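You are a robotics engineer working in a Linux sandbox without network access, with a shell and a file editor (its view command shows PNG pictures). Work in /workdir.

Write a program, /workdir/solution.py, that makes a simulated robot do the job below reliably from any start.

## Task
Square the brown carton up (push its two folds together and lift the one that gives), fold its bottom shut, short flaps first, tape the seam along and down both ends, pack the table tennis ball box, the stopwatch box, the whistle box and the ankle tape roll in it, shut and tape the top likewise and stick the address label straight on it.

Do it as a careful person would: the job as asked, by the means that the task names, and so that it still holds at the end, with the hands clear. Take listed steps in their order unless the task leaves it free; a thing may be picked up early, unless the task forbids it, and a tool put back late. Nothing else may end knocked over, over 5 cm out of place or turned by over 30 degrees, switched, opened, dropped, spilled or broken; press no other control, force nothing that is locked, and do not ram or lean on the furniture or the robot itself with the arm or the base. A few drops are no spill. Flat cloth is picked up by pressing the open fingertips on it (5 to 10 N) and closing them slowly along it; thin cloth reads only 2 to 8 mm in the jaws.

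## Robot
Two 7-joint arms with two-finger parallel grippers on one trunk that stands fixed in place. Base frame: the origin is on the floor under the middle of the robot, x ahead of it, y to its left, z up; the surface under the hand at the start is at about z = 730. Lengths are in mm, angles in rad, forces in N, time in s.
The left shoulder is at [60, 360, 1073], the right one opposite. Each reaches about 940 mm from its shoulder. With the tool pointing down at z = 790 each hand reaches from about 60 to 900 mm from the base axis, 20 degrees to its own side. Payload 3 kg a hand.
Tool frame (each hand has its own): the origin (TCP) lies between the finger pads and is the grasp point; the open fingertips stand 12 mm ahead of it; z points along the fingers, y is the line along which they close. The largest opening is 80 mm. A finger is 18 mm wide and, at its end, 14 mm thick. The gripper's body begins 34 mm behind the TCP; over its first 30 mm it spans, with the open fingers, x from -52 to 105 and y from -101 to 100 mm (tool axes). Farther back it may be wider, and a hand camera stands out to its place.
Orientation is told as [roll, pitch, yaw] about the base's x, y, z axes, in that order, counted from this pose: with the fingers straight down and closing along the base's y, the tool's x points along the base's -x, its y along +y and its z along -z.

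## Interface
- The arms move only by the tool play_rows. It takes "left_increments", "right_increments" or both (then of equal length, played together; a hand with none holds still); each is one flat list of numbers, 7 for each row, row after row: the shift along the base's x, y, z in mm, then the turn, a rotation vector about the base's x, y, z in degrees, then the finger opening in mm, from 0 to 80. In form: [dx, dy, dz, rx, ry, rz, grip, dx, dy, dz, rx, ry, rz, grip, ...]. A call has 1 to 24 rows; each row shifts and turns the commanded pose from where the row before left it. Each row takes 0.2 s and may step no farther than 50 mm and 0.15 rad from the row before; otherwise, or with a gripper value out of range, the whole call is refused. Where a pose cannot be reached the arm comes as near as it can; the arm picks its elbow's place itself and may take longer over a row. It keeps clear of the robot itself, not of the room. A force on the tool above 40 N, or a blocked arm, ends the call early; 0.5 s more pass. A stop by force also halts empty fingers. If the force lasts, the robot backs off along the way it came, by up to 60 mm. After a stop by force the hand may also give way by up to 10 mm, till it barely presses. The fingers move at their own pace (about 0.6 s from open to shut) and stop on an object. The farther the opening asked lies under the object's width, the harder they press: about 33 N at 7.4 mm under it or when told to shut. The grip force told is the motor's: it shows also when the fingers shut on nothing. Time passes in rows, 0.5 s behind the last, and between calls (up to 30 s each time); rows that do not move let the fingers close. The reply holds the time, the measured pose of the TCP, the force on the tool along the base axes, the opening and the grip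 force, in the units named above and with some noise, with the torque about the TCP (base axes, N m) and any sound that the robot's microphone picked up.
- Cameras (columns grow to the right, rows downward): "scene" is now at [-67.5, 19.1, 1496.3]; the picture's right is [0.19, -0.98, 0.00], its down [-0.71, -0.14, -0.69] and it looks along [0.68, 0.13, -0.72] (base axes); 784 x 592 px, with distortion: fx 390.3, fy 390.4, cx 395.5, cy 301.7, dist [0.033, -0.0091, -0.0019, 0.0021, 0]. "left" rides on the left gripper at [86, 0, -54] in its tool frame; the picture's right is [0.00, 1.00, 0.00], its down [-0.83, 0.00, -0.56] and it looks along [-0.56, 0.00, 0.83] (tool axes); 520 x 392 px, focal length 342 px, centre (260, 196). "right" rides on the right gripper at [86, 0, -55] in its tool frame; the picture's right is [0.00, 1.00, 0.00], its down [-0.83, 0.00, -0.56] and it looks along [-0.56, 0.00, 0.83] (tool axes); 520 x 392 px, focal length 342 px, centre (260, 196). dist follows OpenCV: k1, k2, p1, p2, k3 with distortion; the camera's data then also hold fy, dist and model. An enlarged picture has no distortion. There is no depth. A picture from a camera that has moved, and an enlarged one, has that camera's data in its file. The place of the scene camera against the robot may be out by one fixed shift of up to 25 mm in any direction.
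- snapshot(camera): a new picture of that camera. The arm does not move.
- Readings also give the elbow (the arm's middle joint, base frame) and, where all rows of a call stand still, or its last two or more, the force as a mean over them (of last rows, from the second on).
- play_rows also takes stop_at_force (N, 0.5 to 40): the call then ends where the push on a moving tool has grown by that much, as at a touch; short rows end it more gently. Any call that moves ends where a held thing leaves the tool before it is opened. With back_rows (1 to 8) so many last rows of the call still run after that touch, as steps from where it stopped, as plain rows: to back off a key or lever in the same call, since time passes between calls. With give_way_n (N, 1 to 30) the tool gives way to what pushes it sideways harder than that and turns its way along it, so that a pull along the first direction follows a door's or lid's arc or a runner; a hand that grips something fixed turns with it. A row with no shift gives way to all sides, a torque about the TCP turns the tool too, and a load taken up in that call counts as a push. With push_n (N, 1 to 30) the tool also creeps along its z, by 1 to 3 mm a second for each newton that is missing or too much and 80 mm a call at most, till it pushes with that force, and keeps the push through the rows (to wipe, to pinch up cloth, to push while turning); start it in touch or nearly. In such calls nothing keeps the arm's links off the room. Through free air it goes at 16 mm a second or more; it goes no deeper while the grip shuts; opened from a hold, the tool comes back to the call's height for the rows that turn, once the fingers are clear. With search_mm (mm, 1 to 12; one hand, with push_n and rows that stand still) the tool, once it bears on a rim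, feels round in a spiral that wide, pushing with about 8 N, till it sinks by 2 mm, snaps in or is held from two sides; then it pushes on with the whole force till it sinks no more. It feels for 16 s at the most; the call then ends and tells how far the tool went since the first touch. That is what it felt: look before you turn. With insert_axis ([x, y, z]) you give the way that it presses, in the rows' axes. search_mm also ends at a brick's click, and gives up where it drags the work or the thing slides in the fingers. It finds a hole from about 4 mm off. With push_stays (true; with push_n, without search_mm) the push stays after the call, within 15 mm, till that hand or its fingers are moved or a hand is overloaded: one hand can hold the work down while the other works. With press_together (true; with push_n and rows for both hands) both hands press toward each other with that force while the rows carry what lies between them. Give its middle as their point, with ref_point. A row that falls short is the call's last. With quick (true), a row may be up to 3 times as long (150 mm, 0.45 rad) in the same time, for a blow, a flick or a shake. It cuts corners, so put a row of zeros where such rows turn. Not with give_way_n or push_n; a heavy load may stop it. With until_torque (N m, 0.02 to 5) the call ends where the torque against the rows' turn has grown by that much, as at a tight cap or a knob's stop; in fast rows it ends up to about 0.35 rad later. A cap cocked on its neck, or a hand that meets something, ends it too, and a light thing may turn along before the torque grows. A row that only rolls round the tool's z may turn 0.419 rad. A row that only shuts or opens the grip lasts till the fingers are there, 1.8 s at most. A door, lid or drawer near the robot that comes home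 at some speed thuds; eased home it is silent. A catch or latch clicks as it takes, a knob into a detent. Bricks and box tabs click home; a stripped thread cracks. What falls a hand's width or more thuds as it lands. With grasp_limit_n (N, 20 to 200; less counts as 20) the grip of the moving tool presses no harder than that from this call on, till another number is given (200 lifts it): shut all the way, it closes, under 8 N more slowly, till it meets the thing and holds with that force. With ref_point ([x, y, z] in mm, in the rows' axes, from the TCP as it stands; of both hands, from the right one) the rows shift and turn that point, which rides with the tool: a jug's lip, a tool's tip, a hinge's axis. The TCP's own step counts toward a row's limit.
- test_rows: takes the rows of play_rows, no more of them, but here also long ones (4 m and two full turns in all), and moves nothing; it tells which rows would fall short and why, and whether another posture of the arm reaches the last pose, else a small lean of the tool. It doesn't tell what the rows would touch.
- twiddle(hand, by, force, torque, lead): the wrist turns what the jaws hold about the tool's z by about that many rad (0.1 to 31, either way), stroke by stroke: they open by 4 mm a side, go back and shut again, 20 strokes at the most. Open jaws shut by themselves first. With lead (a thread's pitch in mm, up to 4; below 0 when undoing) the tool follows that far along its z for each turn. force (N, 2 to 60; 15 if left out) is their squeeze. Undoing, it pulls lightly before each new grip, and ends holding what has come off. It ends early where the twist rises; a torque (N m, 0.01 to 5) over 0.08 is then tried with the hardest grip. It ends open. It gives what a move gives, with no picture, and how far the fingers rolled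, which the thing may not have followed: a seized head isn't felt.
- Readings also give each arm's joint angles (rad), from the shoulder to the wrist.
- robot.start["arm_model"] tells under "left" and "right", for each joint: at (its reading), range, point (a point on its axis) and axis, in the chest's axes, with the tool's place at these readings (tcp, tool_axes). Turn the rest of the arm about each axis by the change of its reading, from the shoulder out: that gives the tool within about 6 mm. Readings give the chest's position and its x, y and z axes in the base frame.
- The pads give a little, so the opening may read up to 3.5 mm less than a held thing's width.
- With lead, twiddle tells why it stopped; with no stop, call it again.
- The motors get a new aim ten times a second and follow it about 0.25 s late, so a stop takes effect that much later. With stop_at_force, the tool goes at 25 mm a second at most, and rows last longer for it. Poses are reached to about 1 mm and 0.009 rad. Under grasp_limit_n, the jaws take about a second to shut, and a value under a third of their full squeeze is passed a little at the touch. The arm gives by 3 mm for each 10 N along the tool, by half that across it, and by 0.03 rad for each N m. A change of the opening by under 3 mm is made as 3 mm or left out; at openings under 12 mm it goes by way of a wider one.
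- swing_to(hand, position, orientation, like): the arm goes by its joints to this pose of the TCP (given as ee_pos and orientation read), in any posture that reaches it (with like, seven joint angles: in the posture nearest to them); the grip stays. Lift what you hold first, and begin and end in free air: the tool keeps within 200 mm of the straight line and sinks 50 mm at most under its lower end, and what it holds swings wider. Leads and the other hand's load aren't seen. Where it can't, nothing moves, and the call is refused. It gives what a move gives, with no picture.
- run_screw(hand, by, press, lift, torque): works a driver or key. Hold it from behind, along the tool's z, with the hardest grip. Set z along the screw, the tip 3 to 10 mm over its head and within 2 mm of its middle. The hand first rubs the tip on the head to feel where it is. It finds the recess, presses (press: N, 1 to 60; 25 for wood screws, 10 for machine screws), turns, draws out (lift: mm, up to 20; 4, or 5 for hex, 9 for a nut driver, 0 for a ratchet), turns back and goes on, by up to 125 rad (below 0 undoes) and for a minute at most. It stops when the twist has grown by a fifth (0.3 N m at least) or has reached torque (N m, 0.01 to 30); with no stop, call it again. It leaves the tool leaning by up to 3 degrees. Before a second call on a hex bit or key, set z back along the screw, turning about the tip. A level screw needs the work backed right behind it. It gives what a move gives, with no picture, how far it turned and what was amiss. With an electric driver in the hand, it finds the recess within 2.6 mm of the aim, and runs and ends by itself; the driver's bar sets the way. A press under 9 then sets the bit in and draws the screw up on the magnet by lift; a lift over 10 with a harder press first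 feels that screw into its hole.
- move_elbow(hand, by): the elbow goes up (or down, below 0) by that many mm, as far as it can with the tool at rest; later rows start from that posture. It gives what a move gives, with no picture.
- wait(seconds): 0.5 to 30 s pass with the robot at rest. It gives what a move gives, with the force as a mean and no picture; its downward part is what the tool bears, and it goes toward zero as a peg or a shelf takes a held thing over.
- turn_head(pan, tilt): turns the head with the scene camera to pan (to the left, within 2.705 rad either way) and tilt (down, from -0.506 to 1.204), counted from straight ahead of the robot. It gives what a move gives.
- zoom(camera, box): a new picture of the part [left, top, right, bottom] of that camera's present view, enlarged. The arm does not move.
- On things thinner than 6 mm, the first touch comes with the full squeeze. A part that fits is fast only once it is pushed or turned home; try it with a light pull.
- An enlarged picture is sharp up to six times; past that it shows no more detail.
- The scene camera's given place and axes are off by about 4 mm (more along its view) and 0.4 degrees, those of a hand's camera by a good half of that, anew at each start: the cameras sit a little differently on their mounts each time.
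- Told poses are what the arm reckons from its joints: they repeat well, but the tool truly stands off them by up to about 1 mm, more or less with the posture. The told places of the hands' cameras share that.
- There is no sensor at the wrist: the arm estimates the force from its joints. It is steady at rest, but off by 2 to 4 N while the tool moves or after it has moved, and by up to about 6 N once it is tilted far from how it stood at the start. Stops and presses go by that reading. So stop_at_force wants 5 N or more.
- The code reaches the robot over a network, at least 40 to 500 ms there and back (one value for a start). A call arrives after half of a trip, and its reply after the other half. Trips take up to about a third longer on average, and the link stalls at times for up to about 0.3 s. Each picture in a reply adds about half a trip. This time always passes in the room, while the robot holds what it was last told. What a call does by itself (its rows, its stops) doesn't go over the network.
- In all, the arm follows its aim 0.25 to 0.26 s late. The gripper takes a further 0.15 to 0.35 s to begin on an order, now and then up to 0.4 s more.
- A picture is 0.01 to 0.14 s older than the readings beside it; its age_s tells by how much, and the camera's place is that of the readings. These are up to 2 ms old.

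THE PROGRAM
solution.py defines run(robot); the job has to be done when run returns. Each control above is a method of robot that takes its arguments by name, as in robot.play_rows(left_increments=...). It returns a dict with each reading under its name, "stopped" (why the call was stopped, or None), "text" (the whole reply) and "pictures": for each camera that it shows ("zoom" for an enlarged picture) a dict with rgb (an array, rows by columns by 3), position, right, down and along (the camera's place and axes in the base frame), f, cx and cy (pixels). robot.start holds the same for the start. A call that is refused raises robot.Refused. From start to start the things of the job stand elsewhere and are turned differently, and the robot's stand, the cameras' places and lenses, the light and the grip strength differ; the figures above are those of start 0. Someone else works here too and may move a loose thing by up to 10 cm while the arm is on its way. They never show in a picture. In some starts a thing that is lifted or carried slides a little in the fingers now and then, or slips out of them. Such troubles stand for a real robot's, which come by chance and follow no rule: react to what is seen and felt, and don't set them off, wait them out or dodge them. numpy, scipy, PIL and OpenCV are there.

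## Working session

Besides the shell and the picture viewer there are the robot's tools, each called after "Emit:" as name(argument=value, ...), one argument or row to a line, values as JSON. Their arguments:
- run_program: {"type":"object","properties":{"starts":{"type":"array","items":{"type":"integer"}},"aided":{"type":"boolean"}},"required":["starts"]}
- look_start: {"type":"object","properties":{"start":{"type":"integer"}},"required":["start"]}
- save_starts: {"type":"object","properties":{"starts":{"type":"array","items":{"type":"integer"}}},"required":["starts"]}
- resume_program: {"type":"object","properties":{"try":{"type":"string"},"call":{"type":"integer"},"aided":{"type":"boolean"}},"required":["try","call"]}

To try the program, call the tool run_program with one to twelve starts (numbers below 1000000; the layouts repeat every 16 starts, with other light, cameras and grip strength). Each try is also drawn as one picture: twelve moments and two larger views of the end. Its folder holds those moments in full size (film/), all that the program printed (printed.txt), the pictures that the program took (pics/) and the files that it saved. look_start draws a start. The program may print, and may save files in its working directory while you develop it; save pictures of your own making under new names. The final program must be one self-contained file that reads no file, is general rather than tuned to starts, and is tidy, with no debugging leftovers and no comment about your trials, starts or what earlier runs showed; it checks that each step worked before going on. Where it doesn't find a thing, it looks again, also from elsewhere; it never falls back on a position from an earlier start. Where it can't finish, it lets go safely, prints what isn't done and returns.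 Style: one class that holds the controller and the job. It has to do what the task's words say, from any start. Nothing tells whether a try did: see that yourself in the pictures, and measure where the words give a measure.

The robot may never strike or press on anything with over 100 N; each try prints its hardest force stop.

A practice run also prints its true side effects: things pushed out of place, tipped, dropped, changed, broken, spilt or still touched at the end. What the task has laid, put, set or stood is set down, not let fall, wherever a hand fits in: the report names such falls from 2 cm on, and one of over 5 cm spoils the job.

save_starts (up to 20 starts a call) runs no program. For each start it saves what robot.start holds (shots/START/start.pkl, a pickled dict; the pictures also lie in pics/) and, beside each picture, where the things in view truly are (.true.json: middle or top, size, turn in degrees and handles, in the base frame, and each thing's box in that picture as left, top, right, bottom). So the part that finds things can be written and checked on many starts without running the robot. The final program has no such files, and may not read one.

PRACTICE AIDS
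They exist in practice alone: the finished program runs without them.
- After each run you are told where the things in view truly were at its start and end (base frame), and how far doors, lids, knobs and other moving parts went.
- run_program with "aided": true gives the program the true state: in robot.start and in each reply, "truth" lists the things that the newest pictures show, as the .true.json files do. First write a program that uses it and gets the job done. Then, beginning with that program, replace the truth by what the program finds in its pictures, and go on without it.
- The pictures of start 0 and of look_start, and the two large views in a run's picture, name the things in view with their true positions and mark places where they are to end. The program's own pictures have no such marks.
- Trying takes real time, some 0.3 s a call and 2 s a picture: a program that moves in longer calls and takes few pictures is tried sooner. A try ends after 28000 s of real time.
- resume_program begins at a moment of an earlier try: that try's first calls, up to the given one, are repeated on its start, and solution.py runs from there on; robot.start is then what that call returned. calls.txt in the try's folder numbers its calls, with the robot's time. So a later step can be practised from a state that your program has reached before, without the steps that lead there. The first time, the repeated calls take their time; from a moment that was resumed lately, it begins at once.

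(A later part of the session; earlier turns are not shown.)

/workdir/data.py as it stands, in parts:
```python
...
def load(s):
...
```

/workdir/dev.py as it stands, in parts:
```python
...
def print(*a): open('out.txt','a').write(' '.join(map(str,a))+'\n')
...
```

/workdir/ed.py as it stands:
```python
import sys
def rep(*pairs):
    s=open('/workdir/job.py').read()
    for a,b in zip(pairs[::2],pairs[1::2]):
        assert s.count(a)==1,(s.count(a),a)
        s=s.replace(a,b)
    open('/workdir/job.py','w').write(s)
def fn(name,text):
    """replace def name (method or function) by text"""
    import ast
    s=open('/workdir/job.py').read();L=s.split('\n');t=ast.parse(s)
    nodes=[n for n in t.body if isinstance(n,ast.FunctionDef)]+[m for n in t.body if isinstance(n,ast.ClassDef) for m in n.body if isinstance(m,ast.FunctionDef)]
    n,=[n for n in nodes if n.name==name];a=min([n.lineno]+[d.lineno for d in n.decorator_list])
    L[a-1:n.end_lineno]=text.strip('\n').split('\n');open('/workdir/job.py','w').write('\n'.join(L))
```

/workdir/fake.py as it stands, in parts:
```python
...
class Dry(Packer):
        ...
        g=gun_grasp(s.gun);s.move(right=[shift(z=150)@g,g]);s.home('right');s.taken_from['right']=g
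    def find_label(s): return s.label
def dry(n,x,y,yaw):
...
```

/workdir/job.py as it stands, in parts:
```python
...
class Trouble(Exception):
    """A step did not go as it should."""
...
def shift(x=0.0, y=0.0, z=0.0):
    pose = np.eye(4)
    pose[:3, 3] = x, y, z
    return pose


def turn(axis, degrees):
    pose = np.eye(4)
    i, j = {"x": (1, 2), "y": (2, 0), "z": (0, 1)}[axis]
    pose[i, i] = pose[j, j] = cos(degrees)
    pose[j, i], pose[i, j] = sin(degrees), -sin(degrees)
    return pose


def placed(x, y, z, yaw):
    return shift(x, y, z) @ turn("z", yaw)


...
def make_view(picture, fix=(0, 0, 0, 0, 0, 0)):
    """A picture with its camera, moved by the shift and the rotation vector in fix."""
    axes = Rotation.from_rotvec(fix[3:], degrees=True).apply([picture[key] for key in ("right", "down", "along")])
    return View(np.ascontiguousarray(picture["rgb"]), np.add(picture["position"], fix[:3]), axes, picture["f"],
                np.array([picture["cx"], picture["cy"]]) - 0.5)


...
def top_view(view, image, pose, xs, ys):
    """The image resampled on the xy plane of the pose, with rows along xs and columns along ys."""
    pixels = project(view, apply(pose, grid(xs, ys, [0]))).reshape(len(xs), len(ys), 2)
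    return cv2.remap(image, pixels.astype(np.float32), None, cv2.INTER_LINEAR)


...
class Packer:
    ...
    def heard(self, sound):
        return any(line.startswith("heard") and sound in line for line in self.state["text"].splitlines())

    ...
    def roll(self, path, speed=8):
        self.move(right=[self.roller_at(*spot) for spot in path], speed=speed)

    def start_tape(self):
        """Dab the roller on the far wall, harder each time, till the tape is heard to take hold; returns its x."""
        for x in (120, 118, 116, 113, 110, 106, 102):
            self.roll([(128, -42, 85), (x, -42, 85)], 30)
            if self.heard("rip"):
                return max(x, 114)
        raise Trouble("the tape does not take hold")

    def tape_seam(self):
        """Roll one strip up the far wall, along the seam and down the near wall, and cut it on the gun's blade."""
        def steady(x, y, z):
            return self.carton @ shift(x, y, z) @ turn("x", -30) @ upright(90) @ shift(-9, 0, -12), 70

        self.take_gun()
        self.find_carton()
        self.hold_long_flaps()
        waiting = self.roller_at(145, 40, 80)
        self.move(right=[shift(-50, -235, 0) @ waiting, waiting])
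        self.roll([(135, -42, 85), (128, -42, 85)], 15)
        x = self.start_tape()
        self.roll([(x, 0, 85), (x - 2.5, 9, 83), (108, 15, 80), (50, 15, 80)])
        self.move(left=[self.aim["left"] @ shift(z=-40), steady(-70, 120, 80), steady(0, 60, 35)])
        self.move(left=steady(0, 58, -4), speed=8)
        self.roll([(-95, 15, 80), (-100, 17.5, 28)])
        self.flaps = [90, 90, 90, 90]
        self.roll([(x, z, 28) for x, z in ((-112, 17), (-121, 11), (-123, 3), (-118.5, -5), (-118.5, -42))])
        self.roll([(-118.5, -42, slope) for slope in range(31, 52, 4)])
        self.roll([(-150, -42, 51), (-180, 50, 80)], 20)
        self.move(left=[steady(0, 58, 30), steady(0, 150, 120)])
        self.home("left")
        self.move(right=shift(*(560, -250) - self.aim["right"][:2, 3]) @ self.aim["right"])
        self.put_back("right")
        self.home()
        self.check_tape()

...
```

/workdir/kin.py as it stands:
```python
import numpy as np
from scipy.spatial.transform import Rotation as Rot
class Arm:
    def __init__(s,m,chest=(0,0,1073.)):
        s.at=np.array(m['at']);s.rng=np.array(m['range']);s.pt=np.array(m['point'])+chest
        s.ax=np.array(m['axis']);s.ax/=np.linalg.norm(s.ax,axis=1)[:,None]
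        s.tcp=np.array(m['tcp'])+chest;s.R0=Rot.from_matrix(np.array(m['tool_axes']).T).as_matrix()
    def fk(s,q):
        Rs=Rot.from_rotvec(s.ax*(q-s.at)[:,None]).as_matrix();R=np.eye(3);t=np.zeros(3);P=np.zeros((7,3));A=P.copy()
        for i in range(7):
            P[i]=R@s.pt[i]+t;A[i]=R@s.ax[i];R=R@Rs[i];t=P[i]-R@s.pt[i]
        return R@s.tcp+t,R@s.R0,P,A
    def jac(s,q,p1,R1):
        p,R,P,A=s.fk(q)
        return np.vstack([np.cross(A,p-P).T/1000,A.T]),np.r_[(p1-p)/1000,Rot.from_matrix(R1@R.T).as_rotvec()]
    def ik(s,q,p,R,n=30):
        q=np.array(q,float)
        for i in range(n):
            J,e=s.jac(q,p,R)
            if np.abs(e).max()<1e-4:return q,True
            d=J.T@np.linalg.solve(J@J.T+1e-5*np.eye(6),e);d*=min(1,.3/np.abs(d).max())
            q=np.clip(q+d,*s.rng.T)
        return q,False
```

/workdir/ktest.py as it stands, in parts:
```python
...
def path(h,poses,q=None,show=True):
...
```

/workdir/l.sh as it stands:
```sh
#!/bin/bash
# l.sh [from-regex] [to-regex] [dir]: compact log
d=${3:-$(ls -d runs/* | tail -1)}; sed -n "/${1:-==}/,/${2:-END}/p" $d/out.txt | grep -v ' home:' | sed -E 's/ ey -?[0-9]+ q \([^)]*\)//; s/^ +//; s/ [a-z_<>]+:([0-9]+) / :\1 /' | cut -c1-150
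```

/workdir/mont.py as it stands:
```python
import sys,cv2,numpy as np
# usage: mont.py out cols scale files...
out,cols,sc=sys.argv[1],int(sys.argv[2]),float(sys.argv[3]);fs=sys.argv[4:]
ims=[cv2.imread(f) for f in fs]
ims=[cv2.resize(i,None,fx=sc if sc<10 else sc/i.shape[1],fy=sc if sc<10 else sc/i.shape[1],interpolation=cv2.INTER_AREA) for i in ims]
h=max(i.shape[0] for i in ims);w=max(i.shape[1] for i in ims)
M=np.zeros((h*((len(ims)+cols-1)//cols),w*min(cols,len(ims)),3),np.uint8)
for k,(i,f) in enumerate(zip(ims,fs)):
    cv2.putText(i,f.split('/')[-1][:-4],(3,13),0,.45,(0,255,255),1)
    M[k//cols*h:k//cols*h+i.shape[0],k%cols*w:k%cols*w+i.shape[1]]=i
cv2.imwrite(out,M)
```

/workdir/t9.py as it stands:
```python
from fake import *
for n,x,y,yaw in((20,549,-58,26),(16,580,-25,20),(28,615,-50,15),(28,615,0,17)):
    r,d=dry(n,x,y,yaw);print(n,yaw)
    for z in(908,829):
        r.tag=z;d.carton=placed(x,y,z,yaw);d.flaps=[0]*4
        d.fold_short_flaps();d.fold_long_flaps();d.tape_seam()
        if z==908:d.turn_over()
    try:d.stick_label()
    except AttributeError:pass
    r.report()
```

```bash
cd /workdir && for d in runs/058_*; do echo "## $d"; sed -n '/== tape the bottom/,$p' $d/out.txt | grep -E "^(==|  !|  ~|  X|Could|Not|The c|Trace|  P|  T |END|  taped|    R start_tape)" | sed -E 's/ ey -?[0-9]+ q \([^)]*\)//; s/^ +//' | uniq | cut -c1-130; done
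```

```text
## runs/058_start20
== tape the bottom c105 t183.6 real203
P tape gun (378,-361,5) s0.74 err (-0.8,-0.9,0.5)
P carton c114 s0.48 (555,-28,29) err (0.2,-1.1,-0.1) shear 0.0/0.6 [64, 64, 40, 44] 
T (554,-27,908,29) t 90 bbf=43 fbf=42 rbf=87
! c119 heard: rip
R start_tape:936 c119 (676,39,1048) e (0.4,0.3,0.4) F (4,0,-7) w 22.0 Tq[0.83, -0.56, 0.36]
! c120 heard: snap, rip, rip
! c121 heard: rip
! c125 heard: rip, rip, rip
! c126 heard: rip
! c127 heard: rip
! c128 heard: snap
~ c136 red tape gun moved (-4,0,1) t 0
P carton c141 s0.49 (554,-29,29) err (0.9,-1.4,0.3) shear 0.0/-0.4 [90, 90, 90, 90] 
T (553,-28,908,29) t 90
taped 1.0
taped 0.58
taped 0.0
X 
T (553,-28,908,29) t 90
Could not tape the bottom: the tape does not cover the seam and both ends
== tape the bottom c151 t277.5 real330
P tape gun (374,-362,5) s0.74 err (-1.1,-1.1,-0.0)
P carton c160 s0.49 (554,-29,29) err (0.7,-1.3,0.4) shear 0.0/-0.4 [90, 90, 90, 90] 
T (553,-28,908,29) t 90
R start_tape:936 c165 (675,39,1048) e (0.1,0.4,0.3) F (4,-1,-6) w 22.0 Tq[0.56, -0.63, 0.22]
R start_tape:936 c166 (673,38,1048) e (0.4,0.3,0.5) F (3,0,-6) w 22.0 Tq[0.69, -0.72, 0.15]
! c167 heard: rip
R start_tape:936 c167 (672,38,1048) e (0.6,0.6,1.0) F (4,-0,-5) w 22.0 Tq[0.7, -0.74, 0.33]
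! c168 heard: rip, rip
! c173 heard: rip, rip, rip
! c174 heard: rip, rip
! c176 heard: snap
~ c184 red tape gun moved (-3,0,0) t 0
P carton c189 s0.49 (555,-29,29) err (1.1,-1.3,0.4) shear 0.0/-0.2 [90, 90, 90, 90] 
T (553,-28,908,29) t 90
taped 1.0
taped 0.58
taped 0.08
X 
T (553,-28,908,29) t 90
Could not tape the bottom: the tape does not cover the seam and both ends
END t373.7 real474
## runs/058_start25
== tape the bottom c103 t222.1 real234
P tape gun (527,-416,-4) s0.74 err (-1.2,-0.5,0.3)
P carton c112 s0.49 (587,-48,21) err (-0.2,-0.3,0.4) shear 0.0/-0.1 [64, 64, 42, 44] 
T (588,-48,908,21) t 90 bbf=44 fbf=42 rbf=87
! c117 heard: rip
R start_tape:936 c117 (716,4,1048) e (-0.6,1.0,0.8) F (1,1,-4) w 22.0 Tq[0.13, -0.4, -0.2]
! c118 heard: rip, rip, rip
! c124 heard: rip, rip, rip
! c125 heard: rip, rip
! c126 heard: rip | stopped in row 11 (right hand): passed its limit at 41 N (the readings are from after the stop); cp is now the
X move:1237 < roll:931 < tape_seam:958
T (595,-46,908,22) t 90
Could not tape the bottom: stopped in row 11 (right hand): the force on the tool passed its limit at 41 N (the readings are from a
! c131 heard: snap
== tape the bottom c137 t303.7 real350
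P tape gun (526,-416,-3) s0.73 err (-0.4,0.3,0.7)
P carton c146 s0.48 (611,-45,26) err (0.0,-0.7,0.4) shear 0.0/-0.6 [90, 90, 90, 90] 
T (610,-44,908,26) t 90
! c151 heard: rip
R start_tape:936 c151 (735,18,1048) e (-0.1,1.6,0.6) F (2,2,-5) w 22.0 Tq[0.33, -0.25, -0.16]
! c152 heard: rip, rip, rip
! c158 heard: rip, rip, rip
! c159 heard: rip, rip
! c160 heard: rip, rip
! c161 heard: snap
~ c170 red tape gun moved (-3,1,1) t 0
P carton c175 s0.48 (611,-44,27) err (0.1,-0.0,0.7) shear 0.0/-0.9 [90, 90, 90, 90] 
T (611,-44,908,26) t 90
taped 1.0
== turn the carton over c183 t413.9 real509
P carton c184 s0.48 (611,-44,27) err (0.1,-0.0,0.7) shear 0.0/-0.9 [90, 90, 90, 90] 
T (611,-44,908,26) t 90
== pack the table tennis ball box c194 t444.6 real541
P table tennis ball box (618,256,89) s0.74 err (-1.7,0.0,0.2) z740.0 t0
~ c199 table tennis ball box moved (-5,28,0) t 0
~ c200 table tennis ball box moved (-3,15,0) t 0
P still True 0.34 0.41
~ c202 table tennis ball box moved (7,0,0) t 0
~ c203 table tennis ball box moved (5,42,1) t 0
P table tennis ball box (622,341,91) s0.72 err (-1.9,0.1,-0.4) z740.0 t0
P still True 0.69 0.69
P carton c217 s0.48 (610,-43,27) err (-3.3,0.9,-0.3) shear 0.0/None [0, 0, 0, 0] 
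T (613,-42,829,27) t 90
T (612,-43,829,27) t 90 tabl(-3,2,930)y-1t5
T (608,-39,829,27) t 90 tabl(-1,-9,775)y0t5
T (611,-42,832,26) t 91 btf=-7 tabl(-35,1,736)y0t20
T (611,-42,831,26) t 91 btf=-7 tabl(-41,-0,737)y0t2
T (616,-40,829,23) t 90 tabl(-41,-0,737)y0t0
T (616,-41,829,22) t 90 tabl(-42,-0,737)y0t0
T (616,-41,829,22) t 90 btf=-5 ftf=-3 tabl(-42,-0,737)y0t0
T (616,-41,829,22) t 90 btf=-5 ftf=-3 tabl(-89,-5,737)y1t0
T (617,-42,829,23) t 90 tabl(-88,-3,737)y0t0
== pack the stopwatch box c248 t533.9 real647
P stopwatch box (537,212,89) s0.67 err (-0.9,-0.4,0.2) z740.0 t0
P still True 0.66 0.66
P carton c259 s0.44 (617,-44,22) err (-1.5,-1.2,-0.6) shear 0.0/None [0, 0, 0, 0] 
T (618,-42,829,23) t 90 tabl(-89,-3,737)y0t0
T (617,-42,829,23) t 90 stop(-1,-9,940)y0t3 tabl(-88,-3,737)y0t0
T (621,-38,829,24) t 90 stop(-6,-17,785)y-1t3 tabl(-89,-3,737)y0t0
T (622,-40,831,23) t 91 btf=-5 stop(10,-10,741)y0t9 tabl(-89,-4,737)y0t1
T (623,-40,831,23) t 91 btf=-5 stop(11,-10,734)y-1t5 tabl(-88,-3,737)y0t1
T (620,-44,829,23) t 90 stop(12,-10,734)y-1t5 tabl(-88,-4,737)y0t0
T (620,-44,830,23) t 90 stop(12,-11,734)y-1t5 tabl(-89,-4,737)y0t0
! c278 the left wrist leant on something, up to 5 N
T (621,-44,829,23) t 90 btf=-9 ftf=-3 stop(11,-11,734)y-1t5 tabl(-89,-4,737)y0t0
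T (614,-42,833,18) t 91 btf=-6 stop(82,-9,738)y2t1 tabl(-89,-3,738)y-1t1
T (611,-48,829,19) t 90 stop(82,-10,737)y2t0 tabl(-88,-5,737)y0t0
== pack the whistle box c290 t596.6 real709
P whistle box (544,322,89) s0.72 err (-1.3,-0.5,-0.3) z740.0 t0
P still True 0.81 0.81
P carton c301 s0.43 (611,-49,19) err (-0.6,-0.7,0.2) shear 0.0/None [0, 0, 0, 0] 
T (612,-48,829,19) t 90 stop(82,-10,737)y2t0 tabl(-89,-5,737)y0t0
T (611,-48,829,19) t 90 stop(82,-10,737)y2t0 tabl(-88,-5,737)y0t0 whis(2,-23,946)y1t11
T (609,-47,829,18) t 90 stop(83,-10,737)y2t0 tabl(-89,-6,737)y0t0 whis(4,-30,791)y2t11
! c308 the left wrist leant on something, up to 6 N
T (608,-51,831,20) t 91 btf=-6 stop(82,-11,737)y2t1 tabl(-89,-5,737)y-1t1 whis(-2,-24,747)y0t6
! c311 the left wrist leant on something, up to 8 N
T (608,-51,831,20) t 90 btf=-6 stop(82,-11,737)y2t0 tabl(-90,-5,737)y-1t0 whis(-1,-25,734)y1t0
! c314 the left wrist leant on something, up to 6 N
T (607,-51,829,21) t 90 stop(82,-12,737)y2t0 tabl(-89,-5,737)y-1t0 whis(-1,-25,734)y1t0
T (606,-52,829,19) t 90 stop(82,-11,737)y2t0 tabl(-88,-6,737)y0t0 whis(0,-25,734)y2t0
== pack the ankle tape roll c323 t650.2 real761
P ankle tape roll (469,293,0) s0.72 err (-1.2,-0.4,-89.0) z740.0 t0
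P still True 0.66 0.66
P carton c334 s0.44 (607,-53,19) err (-0.0,-1.3,0.4) shear 0.0/None [0, 0, 0, 0] 
T (607,-51,829,19) t 90 stop(82,-11,737)y2t0 tabl(-88,-6,737)y0t0 whis(0,-25,734)y2t0
T (606,-52,829,19) t 90 ankl(-0,-9,938)y19t5 stop(82,-11,737)y2t0 tabl(-88,-6,737)y0t0 whis(0,-25,734)y2t0
T (606,-50,829,19) t 90 ankl(0,-15,782)y18t5 stop(82,-11,737)y2t0 tabl(-90,-6,737)y0t0 whis(-0,-26,734)y1t0
T (606,-52,830,19) t 90 ankl(1,-10,763)y18t0 btf=-3 stop(82,-11,737)y2t0 tabl(-90,-6,737)y0t0 whis(-0,-25,734)y2t0
T (606,-52,830,19) t 90 ankl(1,-10,762)y18t0 btf=-3 stop(82,-11,737)y2t0 tabl(-90,-6,737)y0t0 whis(-0,-25,734)y1t0
T (606,-52,829,19) t 90 ankl(1,-11,762)y18t0 stop(82,-11,737)y2t0 tabl(-88,-6,737)y0t0 whis(0,-26,734)y2t0
T (606,-54,829,19) t 90 ankl(1,-10,762)y19t0 stop(81,-11,737)y2t0 tabl(-89,-6,737)y0t0 whis(-1,-25,734)y2t0
END t698.9 real811
## runs/058_start28
== tape the bottom c103 t221.3 real226
P tape gun (624,-377,-8) s0.75 err (2.3,-0.4,1.0)
P carton c112 s0.50 (614,-52,15) err (1.5,-0.7,0.1) shear 0.0/-0.2 [66, 64, 42, 44] 
T (612,-52,908,15) t 90 bbf=44 fbf=43 rbf=87
R start_tape:936 c117 (747,-17,1048) e (-0.4,-0.4,0.5) F (1,0,-4) w 22.0 Tq[0.27, -0.24, -0.19]
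! c118 heard: rip
R start_tape:936 c118 (746,-17,1049) e (0.2,-0.3,1.6) F (0,3,-4) w 22.0 Tq[0.11, -0.24, -0.16]
! c119 heard: rip, rip, rip
! c126 heard: rip, rip, rip
! c127 heard: rip, rip, rip
! c128 heard: rip, rip
! c129 heard: snap
P carton c142 s0.48 (615,-52,16) err (1.9,-1.3,-0.4) shear 0.0/0.0 [90, 90, 90, 90] 
T (612,-52,908,16) t 90
taped 1.0
== turn the carton over c150 t332.8 real378
P carton c151 s0.48 (615,-52,16) err (1.9,-1.3,-0.4) shear 0.0/0.0 [90, 90, 90, 90] 
T (612,-52,908,16) t 90
== pack the table tennis ball box c161 t362.9 real410
P table tennis ball box (736,260,90) s0.75 err (-0.4,2.7,-0.0) z740.0 t0
P still True 0.52 0.52
~ c170 table tennis ball box moved (5,-42,1) t 0
P table tennis ball box (742,218,91) s0.72 err (-0.3,3.6,0.2) z740.0 t0
P still True 0.69 0.69
~ c180 table tennis ball box moved (3,0,0) t 0
P carton c183 s0.50 (619,-53,15) err (1.1,-1.1,-0.1) shear 0.0/None [0, 0, 0, 0] 
T (617,-52,829,15) t 90
T (617,-52,829,15) t 90 tabl(2,1,930)y0t5
T (618,-48,829,15) t 90 tabl(-1,-8,776)y0t5
T (620,-53,832,15) t 91 btf=-7 tabl(-34,1,736)y0t20
T (621,-52,832,15) t 91 btf=-7 tabl(-42,1,738)y0t1
T (625,-52,829,11) t 90 tabl(-42,0,737)y0t0
T (625,-53,829,10) t 90 tabl(-42,1,737)y0t0
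T (625,-53,829,10) t 90 btf=-5 ftf=-3 tabl(-42,1,737)y0t0
T (626,-54,829,11) t 90 btf=-5 ftf=-3 tabl(-86,-3,737)y3t0
T (626,-53,829,10) t 90 tabl(-86,-5,737)y4t0
== pack the stopwatch box c214 t451.0 real520
P stopwatch box (655,215,90) s0.68 err (-0.3,2.3,0.1) z740.0 t0
P still True 0.49 0.49
P carton c225 s0.45 (629,-55,10) err (2.4,-1.9,0.3) shear 0.0/None [0, 0, 0, 0] 
T (626,-54,829,10) t 90 tabl(-85,-5,737)y4t0
T (626,-53,829,10) t 90 stop(2,-8,945)y0t5 tabl(-86,-5,737)y4t0
T (632,-52,829,10) t 90 stop(-4,-14,790)y0t5 tabl(-86,-4,737)y4t0
T (633,-54,832,10) t 91 btf=-5 stop(12,-8,748)y0t9 tabl(-86,-3,738)y3t1
T (634,-55,831,10) t 91 btf=-6 stop(14,-9,734)y1t5 tabl(-86,-3,737)y3t1
T (632,-56,829,10) t 90 stop(15,-9,734)y1t5 tabl(-86,-4,737)y4t0
T (632,-56,830,10) t 90 btf=-3 stop(14,-9,734)y1t5 tabl(-86,-4,737)y3t0
T (632,-56,829,10) t 90 btf=-9 stop(14,-9,734)y1t5 tabl(-86,-4,737)y3t0
T (624,-54,833,5) t 91 btf=-6 stop(83,-7,738)y1t1 tabl(-86,-4,738)y3t1
T (623,-58,829,6) t 90 stop(83,-9,737)y1t0 tabl(-86,-5,737)y3t0
== pack the whistle box c256 t514.0 real607
P whistle box (660,326,90) s0.67 err (-0.5,2.3,-0.3) z740.0 t0
P still True 0.73 0.73
P carton c267 s0.47 (626,-60,6) err (1.9,-1.5,-0.4) shear 0.0/None [0, 0, 0, 0] 
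T (624,-58,829,6) t 90 stop(83,-9,737)y1t0 tabl(-87,-5,737)y3t0
T (623,-58,829,6) t 90 stop(83,-9,737)y1t0 tabl(-86,-5,737)y3t0 whis(3,-24,946)y-1t11
T (622,-58,829,5) t 90 stop(83,-8,737)y2t0 tabl(-86,-4,737)y3t0 whis(3,-29,791)y0t11
T (622,-60,832,6) t 91 btf=-6 stop(83,-8,738)y2t1 tabl(-86,-4,737)y3t1 whis(-1,-23,746)y-1t6
T (622,-60,832,6) t 91 btf=-6 stop(83,-8,738)y2t1 tabl(-86,-3,737)y3t1 whis(0,-24,734)y0t1
T (620,-62,829,7) t 90 stop(83,-9,737)y1t0 tabl(-86,-4,737)y3t0 whis(-0,-25,734)y0t0
T (620,-62,829,6) t 90 stop(82,-9,737)y1t0 tabl(-87,-4,737)y3t0 whis(-1,-25,734)y0t0
== pack the ankle tape roll c289 t564.1 real666
P ankle tape roll (585,295,0) s0.71 err (-0.1,1.4,-90.0) z740.0 t0
P still True 0.59 0.59
P carton c300 s0.48 (622,-63,6) err (2.1,-1.4,-0.2) shear 0.0/0.4 [0, 0, 0, 0] 
T (620,-62,829,6) t 90 stop(82,-9,737)y1t0 tabl(-87,-4,737)y3t0 whis(-1,-25,734)y0t0
T (620,-62,829,6) t 90 ankl(2,-9,937)y20t5 stop(82,-9,737)y1t0 tabl(-87,-4,737)y3t0 whis(-1,-25,734)y0t0
T (620,-62,829,6) t 90 ankl(2,-14,782)y19t5 stop(83,-8,737)y1t0 tabl(-87,-3,737)y3t0 whis(-1,-25,734)y0t0
T (618,-64,829,7) t 90 ankl(4,-7,763)y19t0 stop(83,-9,737)y1t0 tabl(-87,-4,737)y3t0 whis(0,-25,734)y0t0
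T (618,-64,829,7) t 90 ankl(4,-7,762)y19t0 stop(83,-9,737)y1t0 tabl(-87,-4,737)y3t0 whis(0,-25,734)y0t0
T (619,-66,829,7) t 90 ankl(3,-7,762)y18t0 stop(83,-9,737)y1t0 tabl(-87,-4,737)y3t0 whis(-0,-25,734)y0t0
END t611.6 real710
```

```bash
cd /workdir && ls runs/058_start20/pics/*.png | tail -22 | tr '\n' ' '; ./l.sh "== tape the bottom" END runs/058_start20 | grep -E "^R :9(5|6)|heard" | cut -c1-120; ./l.sh "== tape the bottom" "Could" runs/058_start25 | grep -E "^[RL] :9(5|6)|heard" | head -14| cut -c1-120; grep -E "c12[56] " runs/058_start25/out.txt; cat runs/058_start25/printed.txt
```

```text
runs/058_start20/pics/077_zoom.png runs/058_start20/pics/089_zoom.png runs/058_start20/pics/091_zoom.png runs/058_start20/pics/099_zoom.png runs/058_start20/pics/107_zoom.png runs/058_start20/pics/109_zoom.png runs/058_start20/pics/123_zoom.png runs/058_start20/pics/129_zoom.png runs/058_start20/pics/131_zoom.png runs/058_start20/pics/132_zoom.png runs/058_start20/pics/135_right.png runs/058_start20/pics/141_zoom.png runs/058_start20/pics/172_zoom.png runs/058_start20/pics/178_left.png runs/058_start20/pics/181_zoom.png runs/058_start20/pics/184_zoom.png runs/058_start20/pics/185_zoom.png runs/058_start20/pics/188_right.png runs/058_start20/pics/193_zoom.png runs/058_start20/pics/226_zoom.png runs/058_start20/pics/231_left.png runs/058_start20/pics/234_zoom.png R :950 c117 (683,44,1130) e (-0.7,0.5,0.2) F (-0,-3,-6) w 22.0 Tq[0.61, -0.2, 0.03]
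R :951 c118 (682,43,1047) e (-0.9,0.0,-0.4) F (0,-2,-8) w 22.0 Tq[0.58, -0.12, 0.26]
! c119 heard: rip
! c120 heard: snap, rip, rip
R :953 c120 (600,-2,1110) e (-0.4,0.4,4.9) F (1,-1,5) w 22.8 Tq[0.41, -0.48, 0.25]
! c121 heard: rip
! c125 heard: rip, rip, rip
! c126 heard: rip
R :956 c126 (343,-144,1040) e (-0.0,0.7,0.5) F (0,1,-5) w 22.0 Tq[0.27, -0.18, 0.39]
! c127 heard: rip
R :958 c127 (326,-154,981) e (-1.0,0.1,0.7) F (-3,-4,-7) w 22.4 Tq[0.25, 0.14, 0.29]
! c128 heard: snap
R :959 c128 (374,-126,1027) e (-1.6,0.4,0.8) F (-4,-3,-6) w 22.8 Tq[0.2, 0.25, 0.24]
R :960 c129 (399,-113,1141) e (-0.6,0.3,0.8) F (0,-2,-7) w 22.0 Tq[0.51, -0.03, 0.03]
R :963 c133 (560,-250,1141) e (0.2,0.0,0.7) F (-1,-2,-7) w 22.0 Tq[0.53, -0.16, 0.05]
R :950 c163 (682,43,1130) e (-1.1,-0.7,0.1) F (0,-2,-7) w 22.0 Tq[0.32, -0.08, 0.19]
R :951 c164 (680,43,1047) e (-1.2,-0.1,-0.7) F (-1,-2,-7) w 22.0 Tq[0.31, -0.17, 0.08]
! c167 heard: rip
! c168 heard: rip, rip
R :953 c168 (599,-3,1110) e (-0.9,-0.3,5.0) F (1,0,7) w 22.0 Tq[0.22, -0.51, 0.38]
! c173 heard: rip, rip, rip
! c174 heard: rip, rip
R :956 c174 (342,-148,1040) e (-1.4,-0.7,0.4) F (2,-2,-7) w 22.0 Tq[0.4, 0.01, 0.47]
R :958 c175 (325,-157,981) e (-2.2,-0.3,0.9) F (-0,-5,-6) w 22.4 Tq[0.15, 0.23, 0.54]
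! c176 heard: snap
R :959 c176 (373,-130,1027) e (-2.8,-0.4,0.9) F (-2,-4,-6) w 22.4 Tq[0.17, 0.34, 0.43]
R :960 c177 (398,-116,1141) e (-1.1,-0.2,0.7) F (0,-2,-6) w 22.0 Tq[0.44, -0.1, 0.2]
R :963 c181 (559,-250,1141) e (-0.8,-0.5,0.6) F (-0,-1,-6) w 22.0 Tq[0.43, -0.2, 0.24]
R :950 c115 (724,6,1130) e (-1.2,0.6,0.2) F (-2,-1,-3) w 22.0 Tq[-0.08, 0.07, -0.32]
R :951 c116 (722,6,1047) e (-1.5,0.2,0.1) F (-0,-0,-5) w 22.0 Tq[-0.09, 0.18, -0.07]
! c117 heard: rip
! c118 heard: rip, rip, rip
R :953 c118 (635,-28,1109) e (-1.1,1.0,4.0) F (0,2,6) w 22.0 Tq[-0.12, -0.05, -0.14]
L :954 c122 (566,7,958) e (-0.7,0.3,-0.3) F (1,-0,-1) w 70.2 
L :955 c123 (567,4,928) e (0.4,-0.9,9.6) F (-2,1,22) w 69.8 
! c124 heard: rip, rip, rip
! c125 heard: rip, rip
R :956 c125 (362,-136,1040) e (-0.3,0.3,0.5) F (-1,-2,-2) w 22.0 Tq[0.01, 0.03, -0.14]
! c126 heard: rip | stopped in row 11 (right hand): passed its limit at 41 N (the readings are from after the stop); cp 
R :958 c126 (339,-144,1015) e (0.0,0.0,0.0) F (-1,-2,-5) w 22.0 Tq[-0.01, 0.34, -0.08]
R :950 c149 (742,21,1131) e (-0.5,0.1,0.4) F (-1,-1,-4) w 22.0 Tq[-0.07, 0.25, -0.15]
R :951 c150 (742,21,1047) e (-0.3,0.3,-0.2) F (-1,-0,-3) w 22.0 Tq[-0.15, 0.23, -0.13]
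  ! c125 heard: rip, rip
    R tape_seam:956 c125 (362,-136,1040) e (-0.3,0.3,0.5) F (-1,-2,-2) w 22.0 ey -347 q (-0.1,-0.3,0.1,2.8,1.5,1.5,-0.5) Tq[0.01, 0.03, -0.14]
  ! c126 heard: rip | stopped in row 11 (right hand): passed its limit at 41 N (the readings are from after the stop); cp is now the measured one
    R tape_seam:958 c126 (339,-144,1015) e (0.0,0.0,0.0) F (-1,-2,-5) w 22.0 ey -349 q (-0.1,-0.3,0.1,2.9,1.5,1.5,-0.6) Tq[-0.01, 0.34, -0.08]
```

```bash
cd /workdir && P=runs/058_start20/pics; grep -n "play_rows" runs/058_start25/calls.txt | sed -n 1,1p | cut -c1-200; ls runs/058_start25/pics/*.png | sed -n 30,50p | xargs -n1 basename | tr '\n' ' '; python3 - <<'E'
import glob
f=sorted(glob.glob('/workdir/runs/058_start25/pics/*_zoom.png'));print([x.split('/')[-1] for x in f if 135<int(x.split('/')[-1][:3])<230])
E
```

```text
6:6 9.8 s play_rows
092_zoom.png 100_zoom.png 107_zoom.png 110_zoom.png 123_zoom.png 129_zoom.png 132_zoom.png 133_zoom.png 135_right.png 141_zoom.png 159_zoom.png 171_zoom.png 172_zoom.png 174_right.png 180_zoom.png 213_zoom.png 218_left.png 223_zoom.png 235_zoom.png 236_zoom.png 240_left.png ['141_zoom.png', '159_zoom.png', '171_zoom.png', '172_zoom.png', '180_zoom.png', '213_zoom.png', '223_zoom.png']
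```

```bash
cd /workdir && P=runs/058_start20/pics; Q=runs/058_start25/pics; python3 mont.py v/m.png 3 520 $P/172_zoom.png $P/178_left.png $P/226_zoom.png $P/231_left.png $Q/159_zoom.png $Q/213_zoom.png
```

```text
(no output)
```

View /workdir/v/m.png

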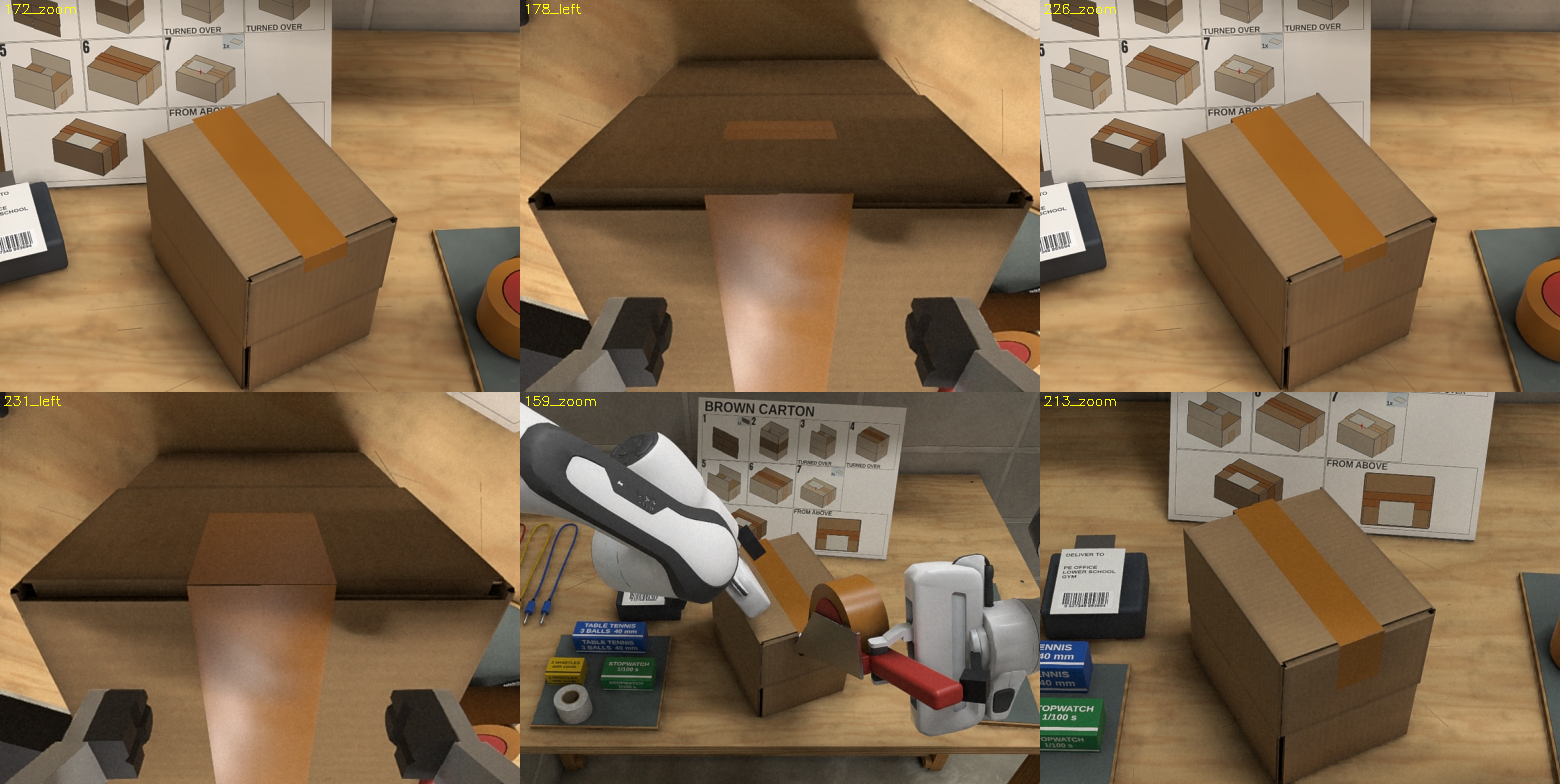

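```bash
cd /workdir && python3 - <<'E'
from ed import *
fn('start_tape','''
    def start_tape(self):
        """Press the roller on the far wall till the tape is heard to take hold; returns the x that was needed."""
        for x in range(121, 104, -2):
            self.roll([(x, -42, 76)], 4)
            if self.heard("rip"):
                return x
        raise Trouble("the tape does not take hold")
''')
rep('''        self.roll([(135, -42, 85), (128, -42, 85)], 15)
        x = self.start_tape()
        self.roll([(x, 0, 85), (x - 2.5, 9, 83), (108, 15, 80), (50, 15, 80)])
''','''        self.roll([(138, -42, 76), (130, -42, 76)], 15)
        x = self.start_tape()
        self.roll([(x - 2, -42, 76), (x - 5, 0, 76), (x - 6, 9, 78), (106, 15.5, 80), (50, 15.5, 80)])
''','''        self.roll([(-95, 15, 80), (-100, 17.5, 28)])
''','''        self.roll([(-95, 15.5, 80), (-100, 17.5, 20)])
''','''        self.roll([(x, z, 28) for x, z in ((-112, 17), (-121, 11), (-123, 3), (-118.5, -5), (-118.5, -42))])
        self.roll([(-118.5, -42, slope) for slope in range(31, 52, 4)])
''','''        self.roll([(x, z, 20) for x, z in ((-112, 16), (-123, 10), (-126.5, 3), (-126, 0), (-117, -2), (-114, -37))])
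        self.roll([(-118.5, -42, slope) for slope in range(31, 52, 4)])
''')
E
sed -i 's/    def find_label(s): return s.label/    def find_label(s): return s.label\n    def heard(s,x): return True/' fake.py; python3 t9.py
python3 - <<'E'
import sys;sys.path.insert(0,'/workdir')
from job import *
import json,glob,pickle
def view(f):
    j=json.load(open(f[:-3]+'json'));j['rgb']=cv2.imread(f)[...,::-1];return j
j=view('/workdir/runs/058_start20/pics/231_left.png');print({k:v for k,v in j.items() if k!='rgb'})
E
```

```text
20 26
   908 take_gun r q4=2.98@47 -q6=0.43@47
   908 home r q4=2.98@515 -q6=0.31@515
   908 tape_seam r q4=2.98@958
   908 put_back r q4=2.98@537 -q6=0.47@538
   829 home l q3=2.30@515
   829 home r q4=2.98@515 -q6=0.31@515
   829 take_gun r q4=2.98@47 -q6=0.43@47
   829 hold_long_flaps l q7=1.77@923
   829 tape_seam r q4=2.91@958
   829 tape_seam l q7=1.74@954 ey=435.42@961
   829 put_back r q4=2.98@537 -q6=0.47@538
16 20
   908 fold_short_flaps r q7=1.76@843
   908 tape_seam r q4=2.98@958
   829 fold_short_flaps r q7=1.72@843
   829 tape_seam r q4=2.91@958
28 15
   908 fold_short_flaps r q7=1.78@843
   908 tape_seam r q4=2.95@958
   829 fold_short_flaps r q7=1.74@843
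   829 tape_seam r q4=2.88@958
28 17
   908 fold_short_flaps r q7=1.83@843
   908 fold_long_flaps r q7=1.71@875
   908 tape_seam r q4=2.89@958
   829 fold_short_flaps r q7=1.79@843
   829 fold_long_flaps r q7=1.68@875
   829 tape_seam l ey=442.52@954
{'position': [708.9, 55.2, 1008.3], 'right': [0.4896, -0.8719, -0.0008], 'down': [-0.723, -0.4064, 0.5586], 'along': [-0.4874, -0.2729, -0.8294], 'f': 342.2, 'cx': 260.0, 'cy': 196.0, 'age_s': 0.038}
```

```bash
cd /workdir && cat > vw.py <<'E'
import sys;sys.path.insert(0,'/workdir')
from job import *
import json,glob,pickle
np.set_printoptions(suppress=True,precision=2,linewidth=220)
def view(f,fix=np.zeros(6)):
    j=json.load(open(f[:-3]+'json'));j['rgb']=cv2.imread(f)[...,::-1];return make_view(j,fix)
def loadall(fn):
    try:
        f=open(fn,'rb')
        while 1: yield pickle.load(f)
    except EOFError: pass
E
python3 - <<'E'
from vw import *
for f,C in(('058_start20/pics/178',placed(554,-29,908,29)),('058_start20/pics/231',placed(555,-29,908,29)),('058_start25/pics/218',placed(611,-44,908,27))):
    v=view('runs/'+f+'_left.png');p=top_view(v,v.rgb,C@shift(113.5)@turn('y',90),np.arange(4,40,6.),np.arange(-60,61,8.))+np.float32(5)
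    print(p[2,[1,7,14]]);print(np.log(p[...,0]/p[...,2]))
E
```

```text
[[78. 56. 36.]
 [83. 60. 36.]
 [87. 64. 39.]]
[[0.74 0.87 0.87 0.76 0.8  0.74 0.8  0.73 0.82 0.84 0.83 0.84 0.83 0.9  0.81 0.79]
 [0.89 0.76 0.86 0.8  0.79 0.79 0.87 0.78 0.86 0.79 0.85 0.88 0.85 0.89 0.82 0.85]
 [0.8  0.77 0.82 0.83 0.76 0.82 0.81 0.84 0.86 0.87 0.85 0.83 0.78 0.87 0.8  0.83]
 [0.76 0.82 0.77 0.83 0.84 0.81 0.78 0.83 0.84 0.85 0.83 0.88 0.74 0.83 0.84 0.79]
 [0.72 0.89 0.81 0.81 0.83 0.89 0.86 0.78 0.9  0.88 0.8  0.86 0.84 0.84 0.88 0.81]
 [0.86 0.82 0.78 0.83 0.79 0.78 0.82 0.8  0.79 0.83 0.83 0.88 0.83 0.8  0.85 0.8 ]]
[[75. 56. 35.]
 [99. 67. 42.]
 [83. 58. 35.]]
[[0.8  0.8  0.8  0.81 0.81 0.84 0.75 0.86 0.85 0.87 0.97 0.86 0.86 0.83 0.81 0.8 ]
 [0.79 0.81 0.85 0.91 0.79 0.8  0.79 0.8  0.88 0.88 0.96 0.78 0.83 0.78 0.84 0.9 ]
 [0.81 0.76 0.88 0.78 0.8  0.8  0.75 0.86 0.91 0.92 0.91 0.84 0.81 0.81 0.86 0.84]
 [0.86 0.76 0.83 0.84 0.85 0.79 0.84 0.92 0.87 0.97 1.04 0.86 0.9  0.94 0.93 0.78]
 [0.84 0.78 0.85 0.78 0.83 0.86 0.83 0.83 0.9  0.96 1.04 0.89 0.85 0.87 0.81 0.79]
 [0.78 0.86 0.86 0.85 0.86 0.86 0.87 0.92 0.97 0.99 1.08 0.88 0.85 0.82 0.85 0.85]]
[[ 69.  48.  29.]
 [112.  72.  36.]
 [ 74.  53.  31.]]
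[[0.83 0.84 0.84 0.82 1.17 1.18 1.21 1.15 1.19 1.19 0.9  0.86 0.84 0.88 0.88 0.88]
 [0.86 0.85 0.83 0.85 1.17 1.16 1.2  1.19 1.1  1.22 0.9  0.9  0.89 0.82 0.83 0.82]
 [0.86 0.87 0.88 0.87 1.13 1.16 1.15 1.13 1.12 1.16 0.92 0.92 0.84 0.85 0.87 0.87]
 [0.85 0.82 0.83 0.8  1.16 1.16 1.12 1.14 1.13 1.17 0.83 0.81 0.83 0.82 0.84 0.85]
 [0.87 0.81 0.81 0.81 1.13 1.11 1.13 1.13 1.12 1.13 0.85 0.79 0.8  0.82 0.83 0.85]
 [0.84 0.84 0.82 0.85 1.11 1.14 1.11 1.06 1.13 1.1  0.83 0.81 0.81 0.84 0.83 0.79]]
```

```bash
cd /workdir && python3 - <<'E'
from ed import *
fn('taped_part','''
def taped_part(view, pose, xs):
    """How much of the x axis of the pose is covered by tape, which is brighter or more orange than the card."""
    picture = np.log(cv2.blur(top_view(view, view.rgb, pose, xs, np.arange(-60, 61, 2.0)) + np.float32(5), (3, 3)))
    left, middle, right = (np.median(picture[:, start:start + 13], 1) for start in (0, 24, 48))
    red, _, blue = (middle - (left + right) / 2).T
    return np.mean(np.maximum(red, red - blue) > 0.12)
''')
E
python3 - <<'E'
from vw import *
for f,C in(('058_start20/pics/178',placed(554,-29,908,29)),('058_start20/pics/231',placed(555,-29,908,29)),('058_start25/pics/218',placed(611,-44,908,27))):
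    v=view('runs/'+f+'_left.png');print(taped_part(v,C@shift(113.5)@turn('y',90),np.arange(4,33,2.)))
for r in('055_start20','055_start22','055_start28','058_start28'):
    c=[x for x in loadall(f'runs/{r}/carton.pkl') if x['guess'][1]==[90]*4][0];C=c['guess'][0];f=sorted(glob.glob(f'runs/{r}/pics/*_left.png'))
    f=[x for x in f if '000_' not in x][0];print(r,taped_part(view(f),C@shift(113.5)@turn('y',90),np.arange(4,33,2.)))
E
ls runs/058_start25/pics/*left.png | xargs -n1 basename | tr '\n' ' '
```

```text
0.0
1.0
1.0
055_start20 0.0
055_start22 1.0
055_start28 0.0
058_start28 1.0
000_left.png 218_left.png 240_left.png 253_left.png 262_left.png 265_left.png 268_left.png 271_left.png 274_left.png 278_left.png 281_left.png 284_left.png 287_left.png 288_left.png 298_left.png 306_left.png 309_left.png 312_left.png 315_left.png 319_left.png 322_left.png 325_left.png 328_left.png 331_left.png 332_left.png 342_left.png 350_left.png 353_left.png 356_left.png 359_left.png 363_left.png 366_left.png 367_left.png 376_left.png 385_left.png 388_left.png 391_left.png 394_left.png 397_left.png 400_left.png 401_left.png 
```

```bash
cd /workdir && Q=runs/058_start25/pics; python3 mont.py v/m.png 4 400 $Q/{262,306,350,385,288,332,367,401,240,253,298,342}_left.png
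```

```text
(no output)
```

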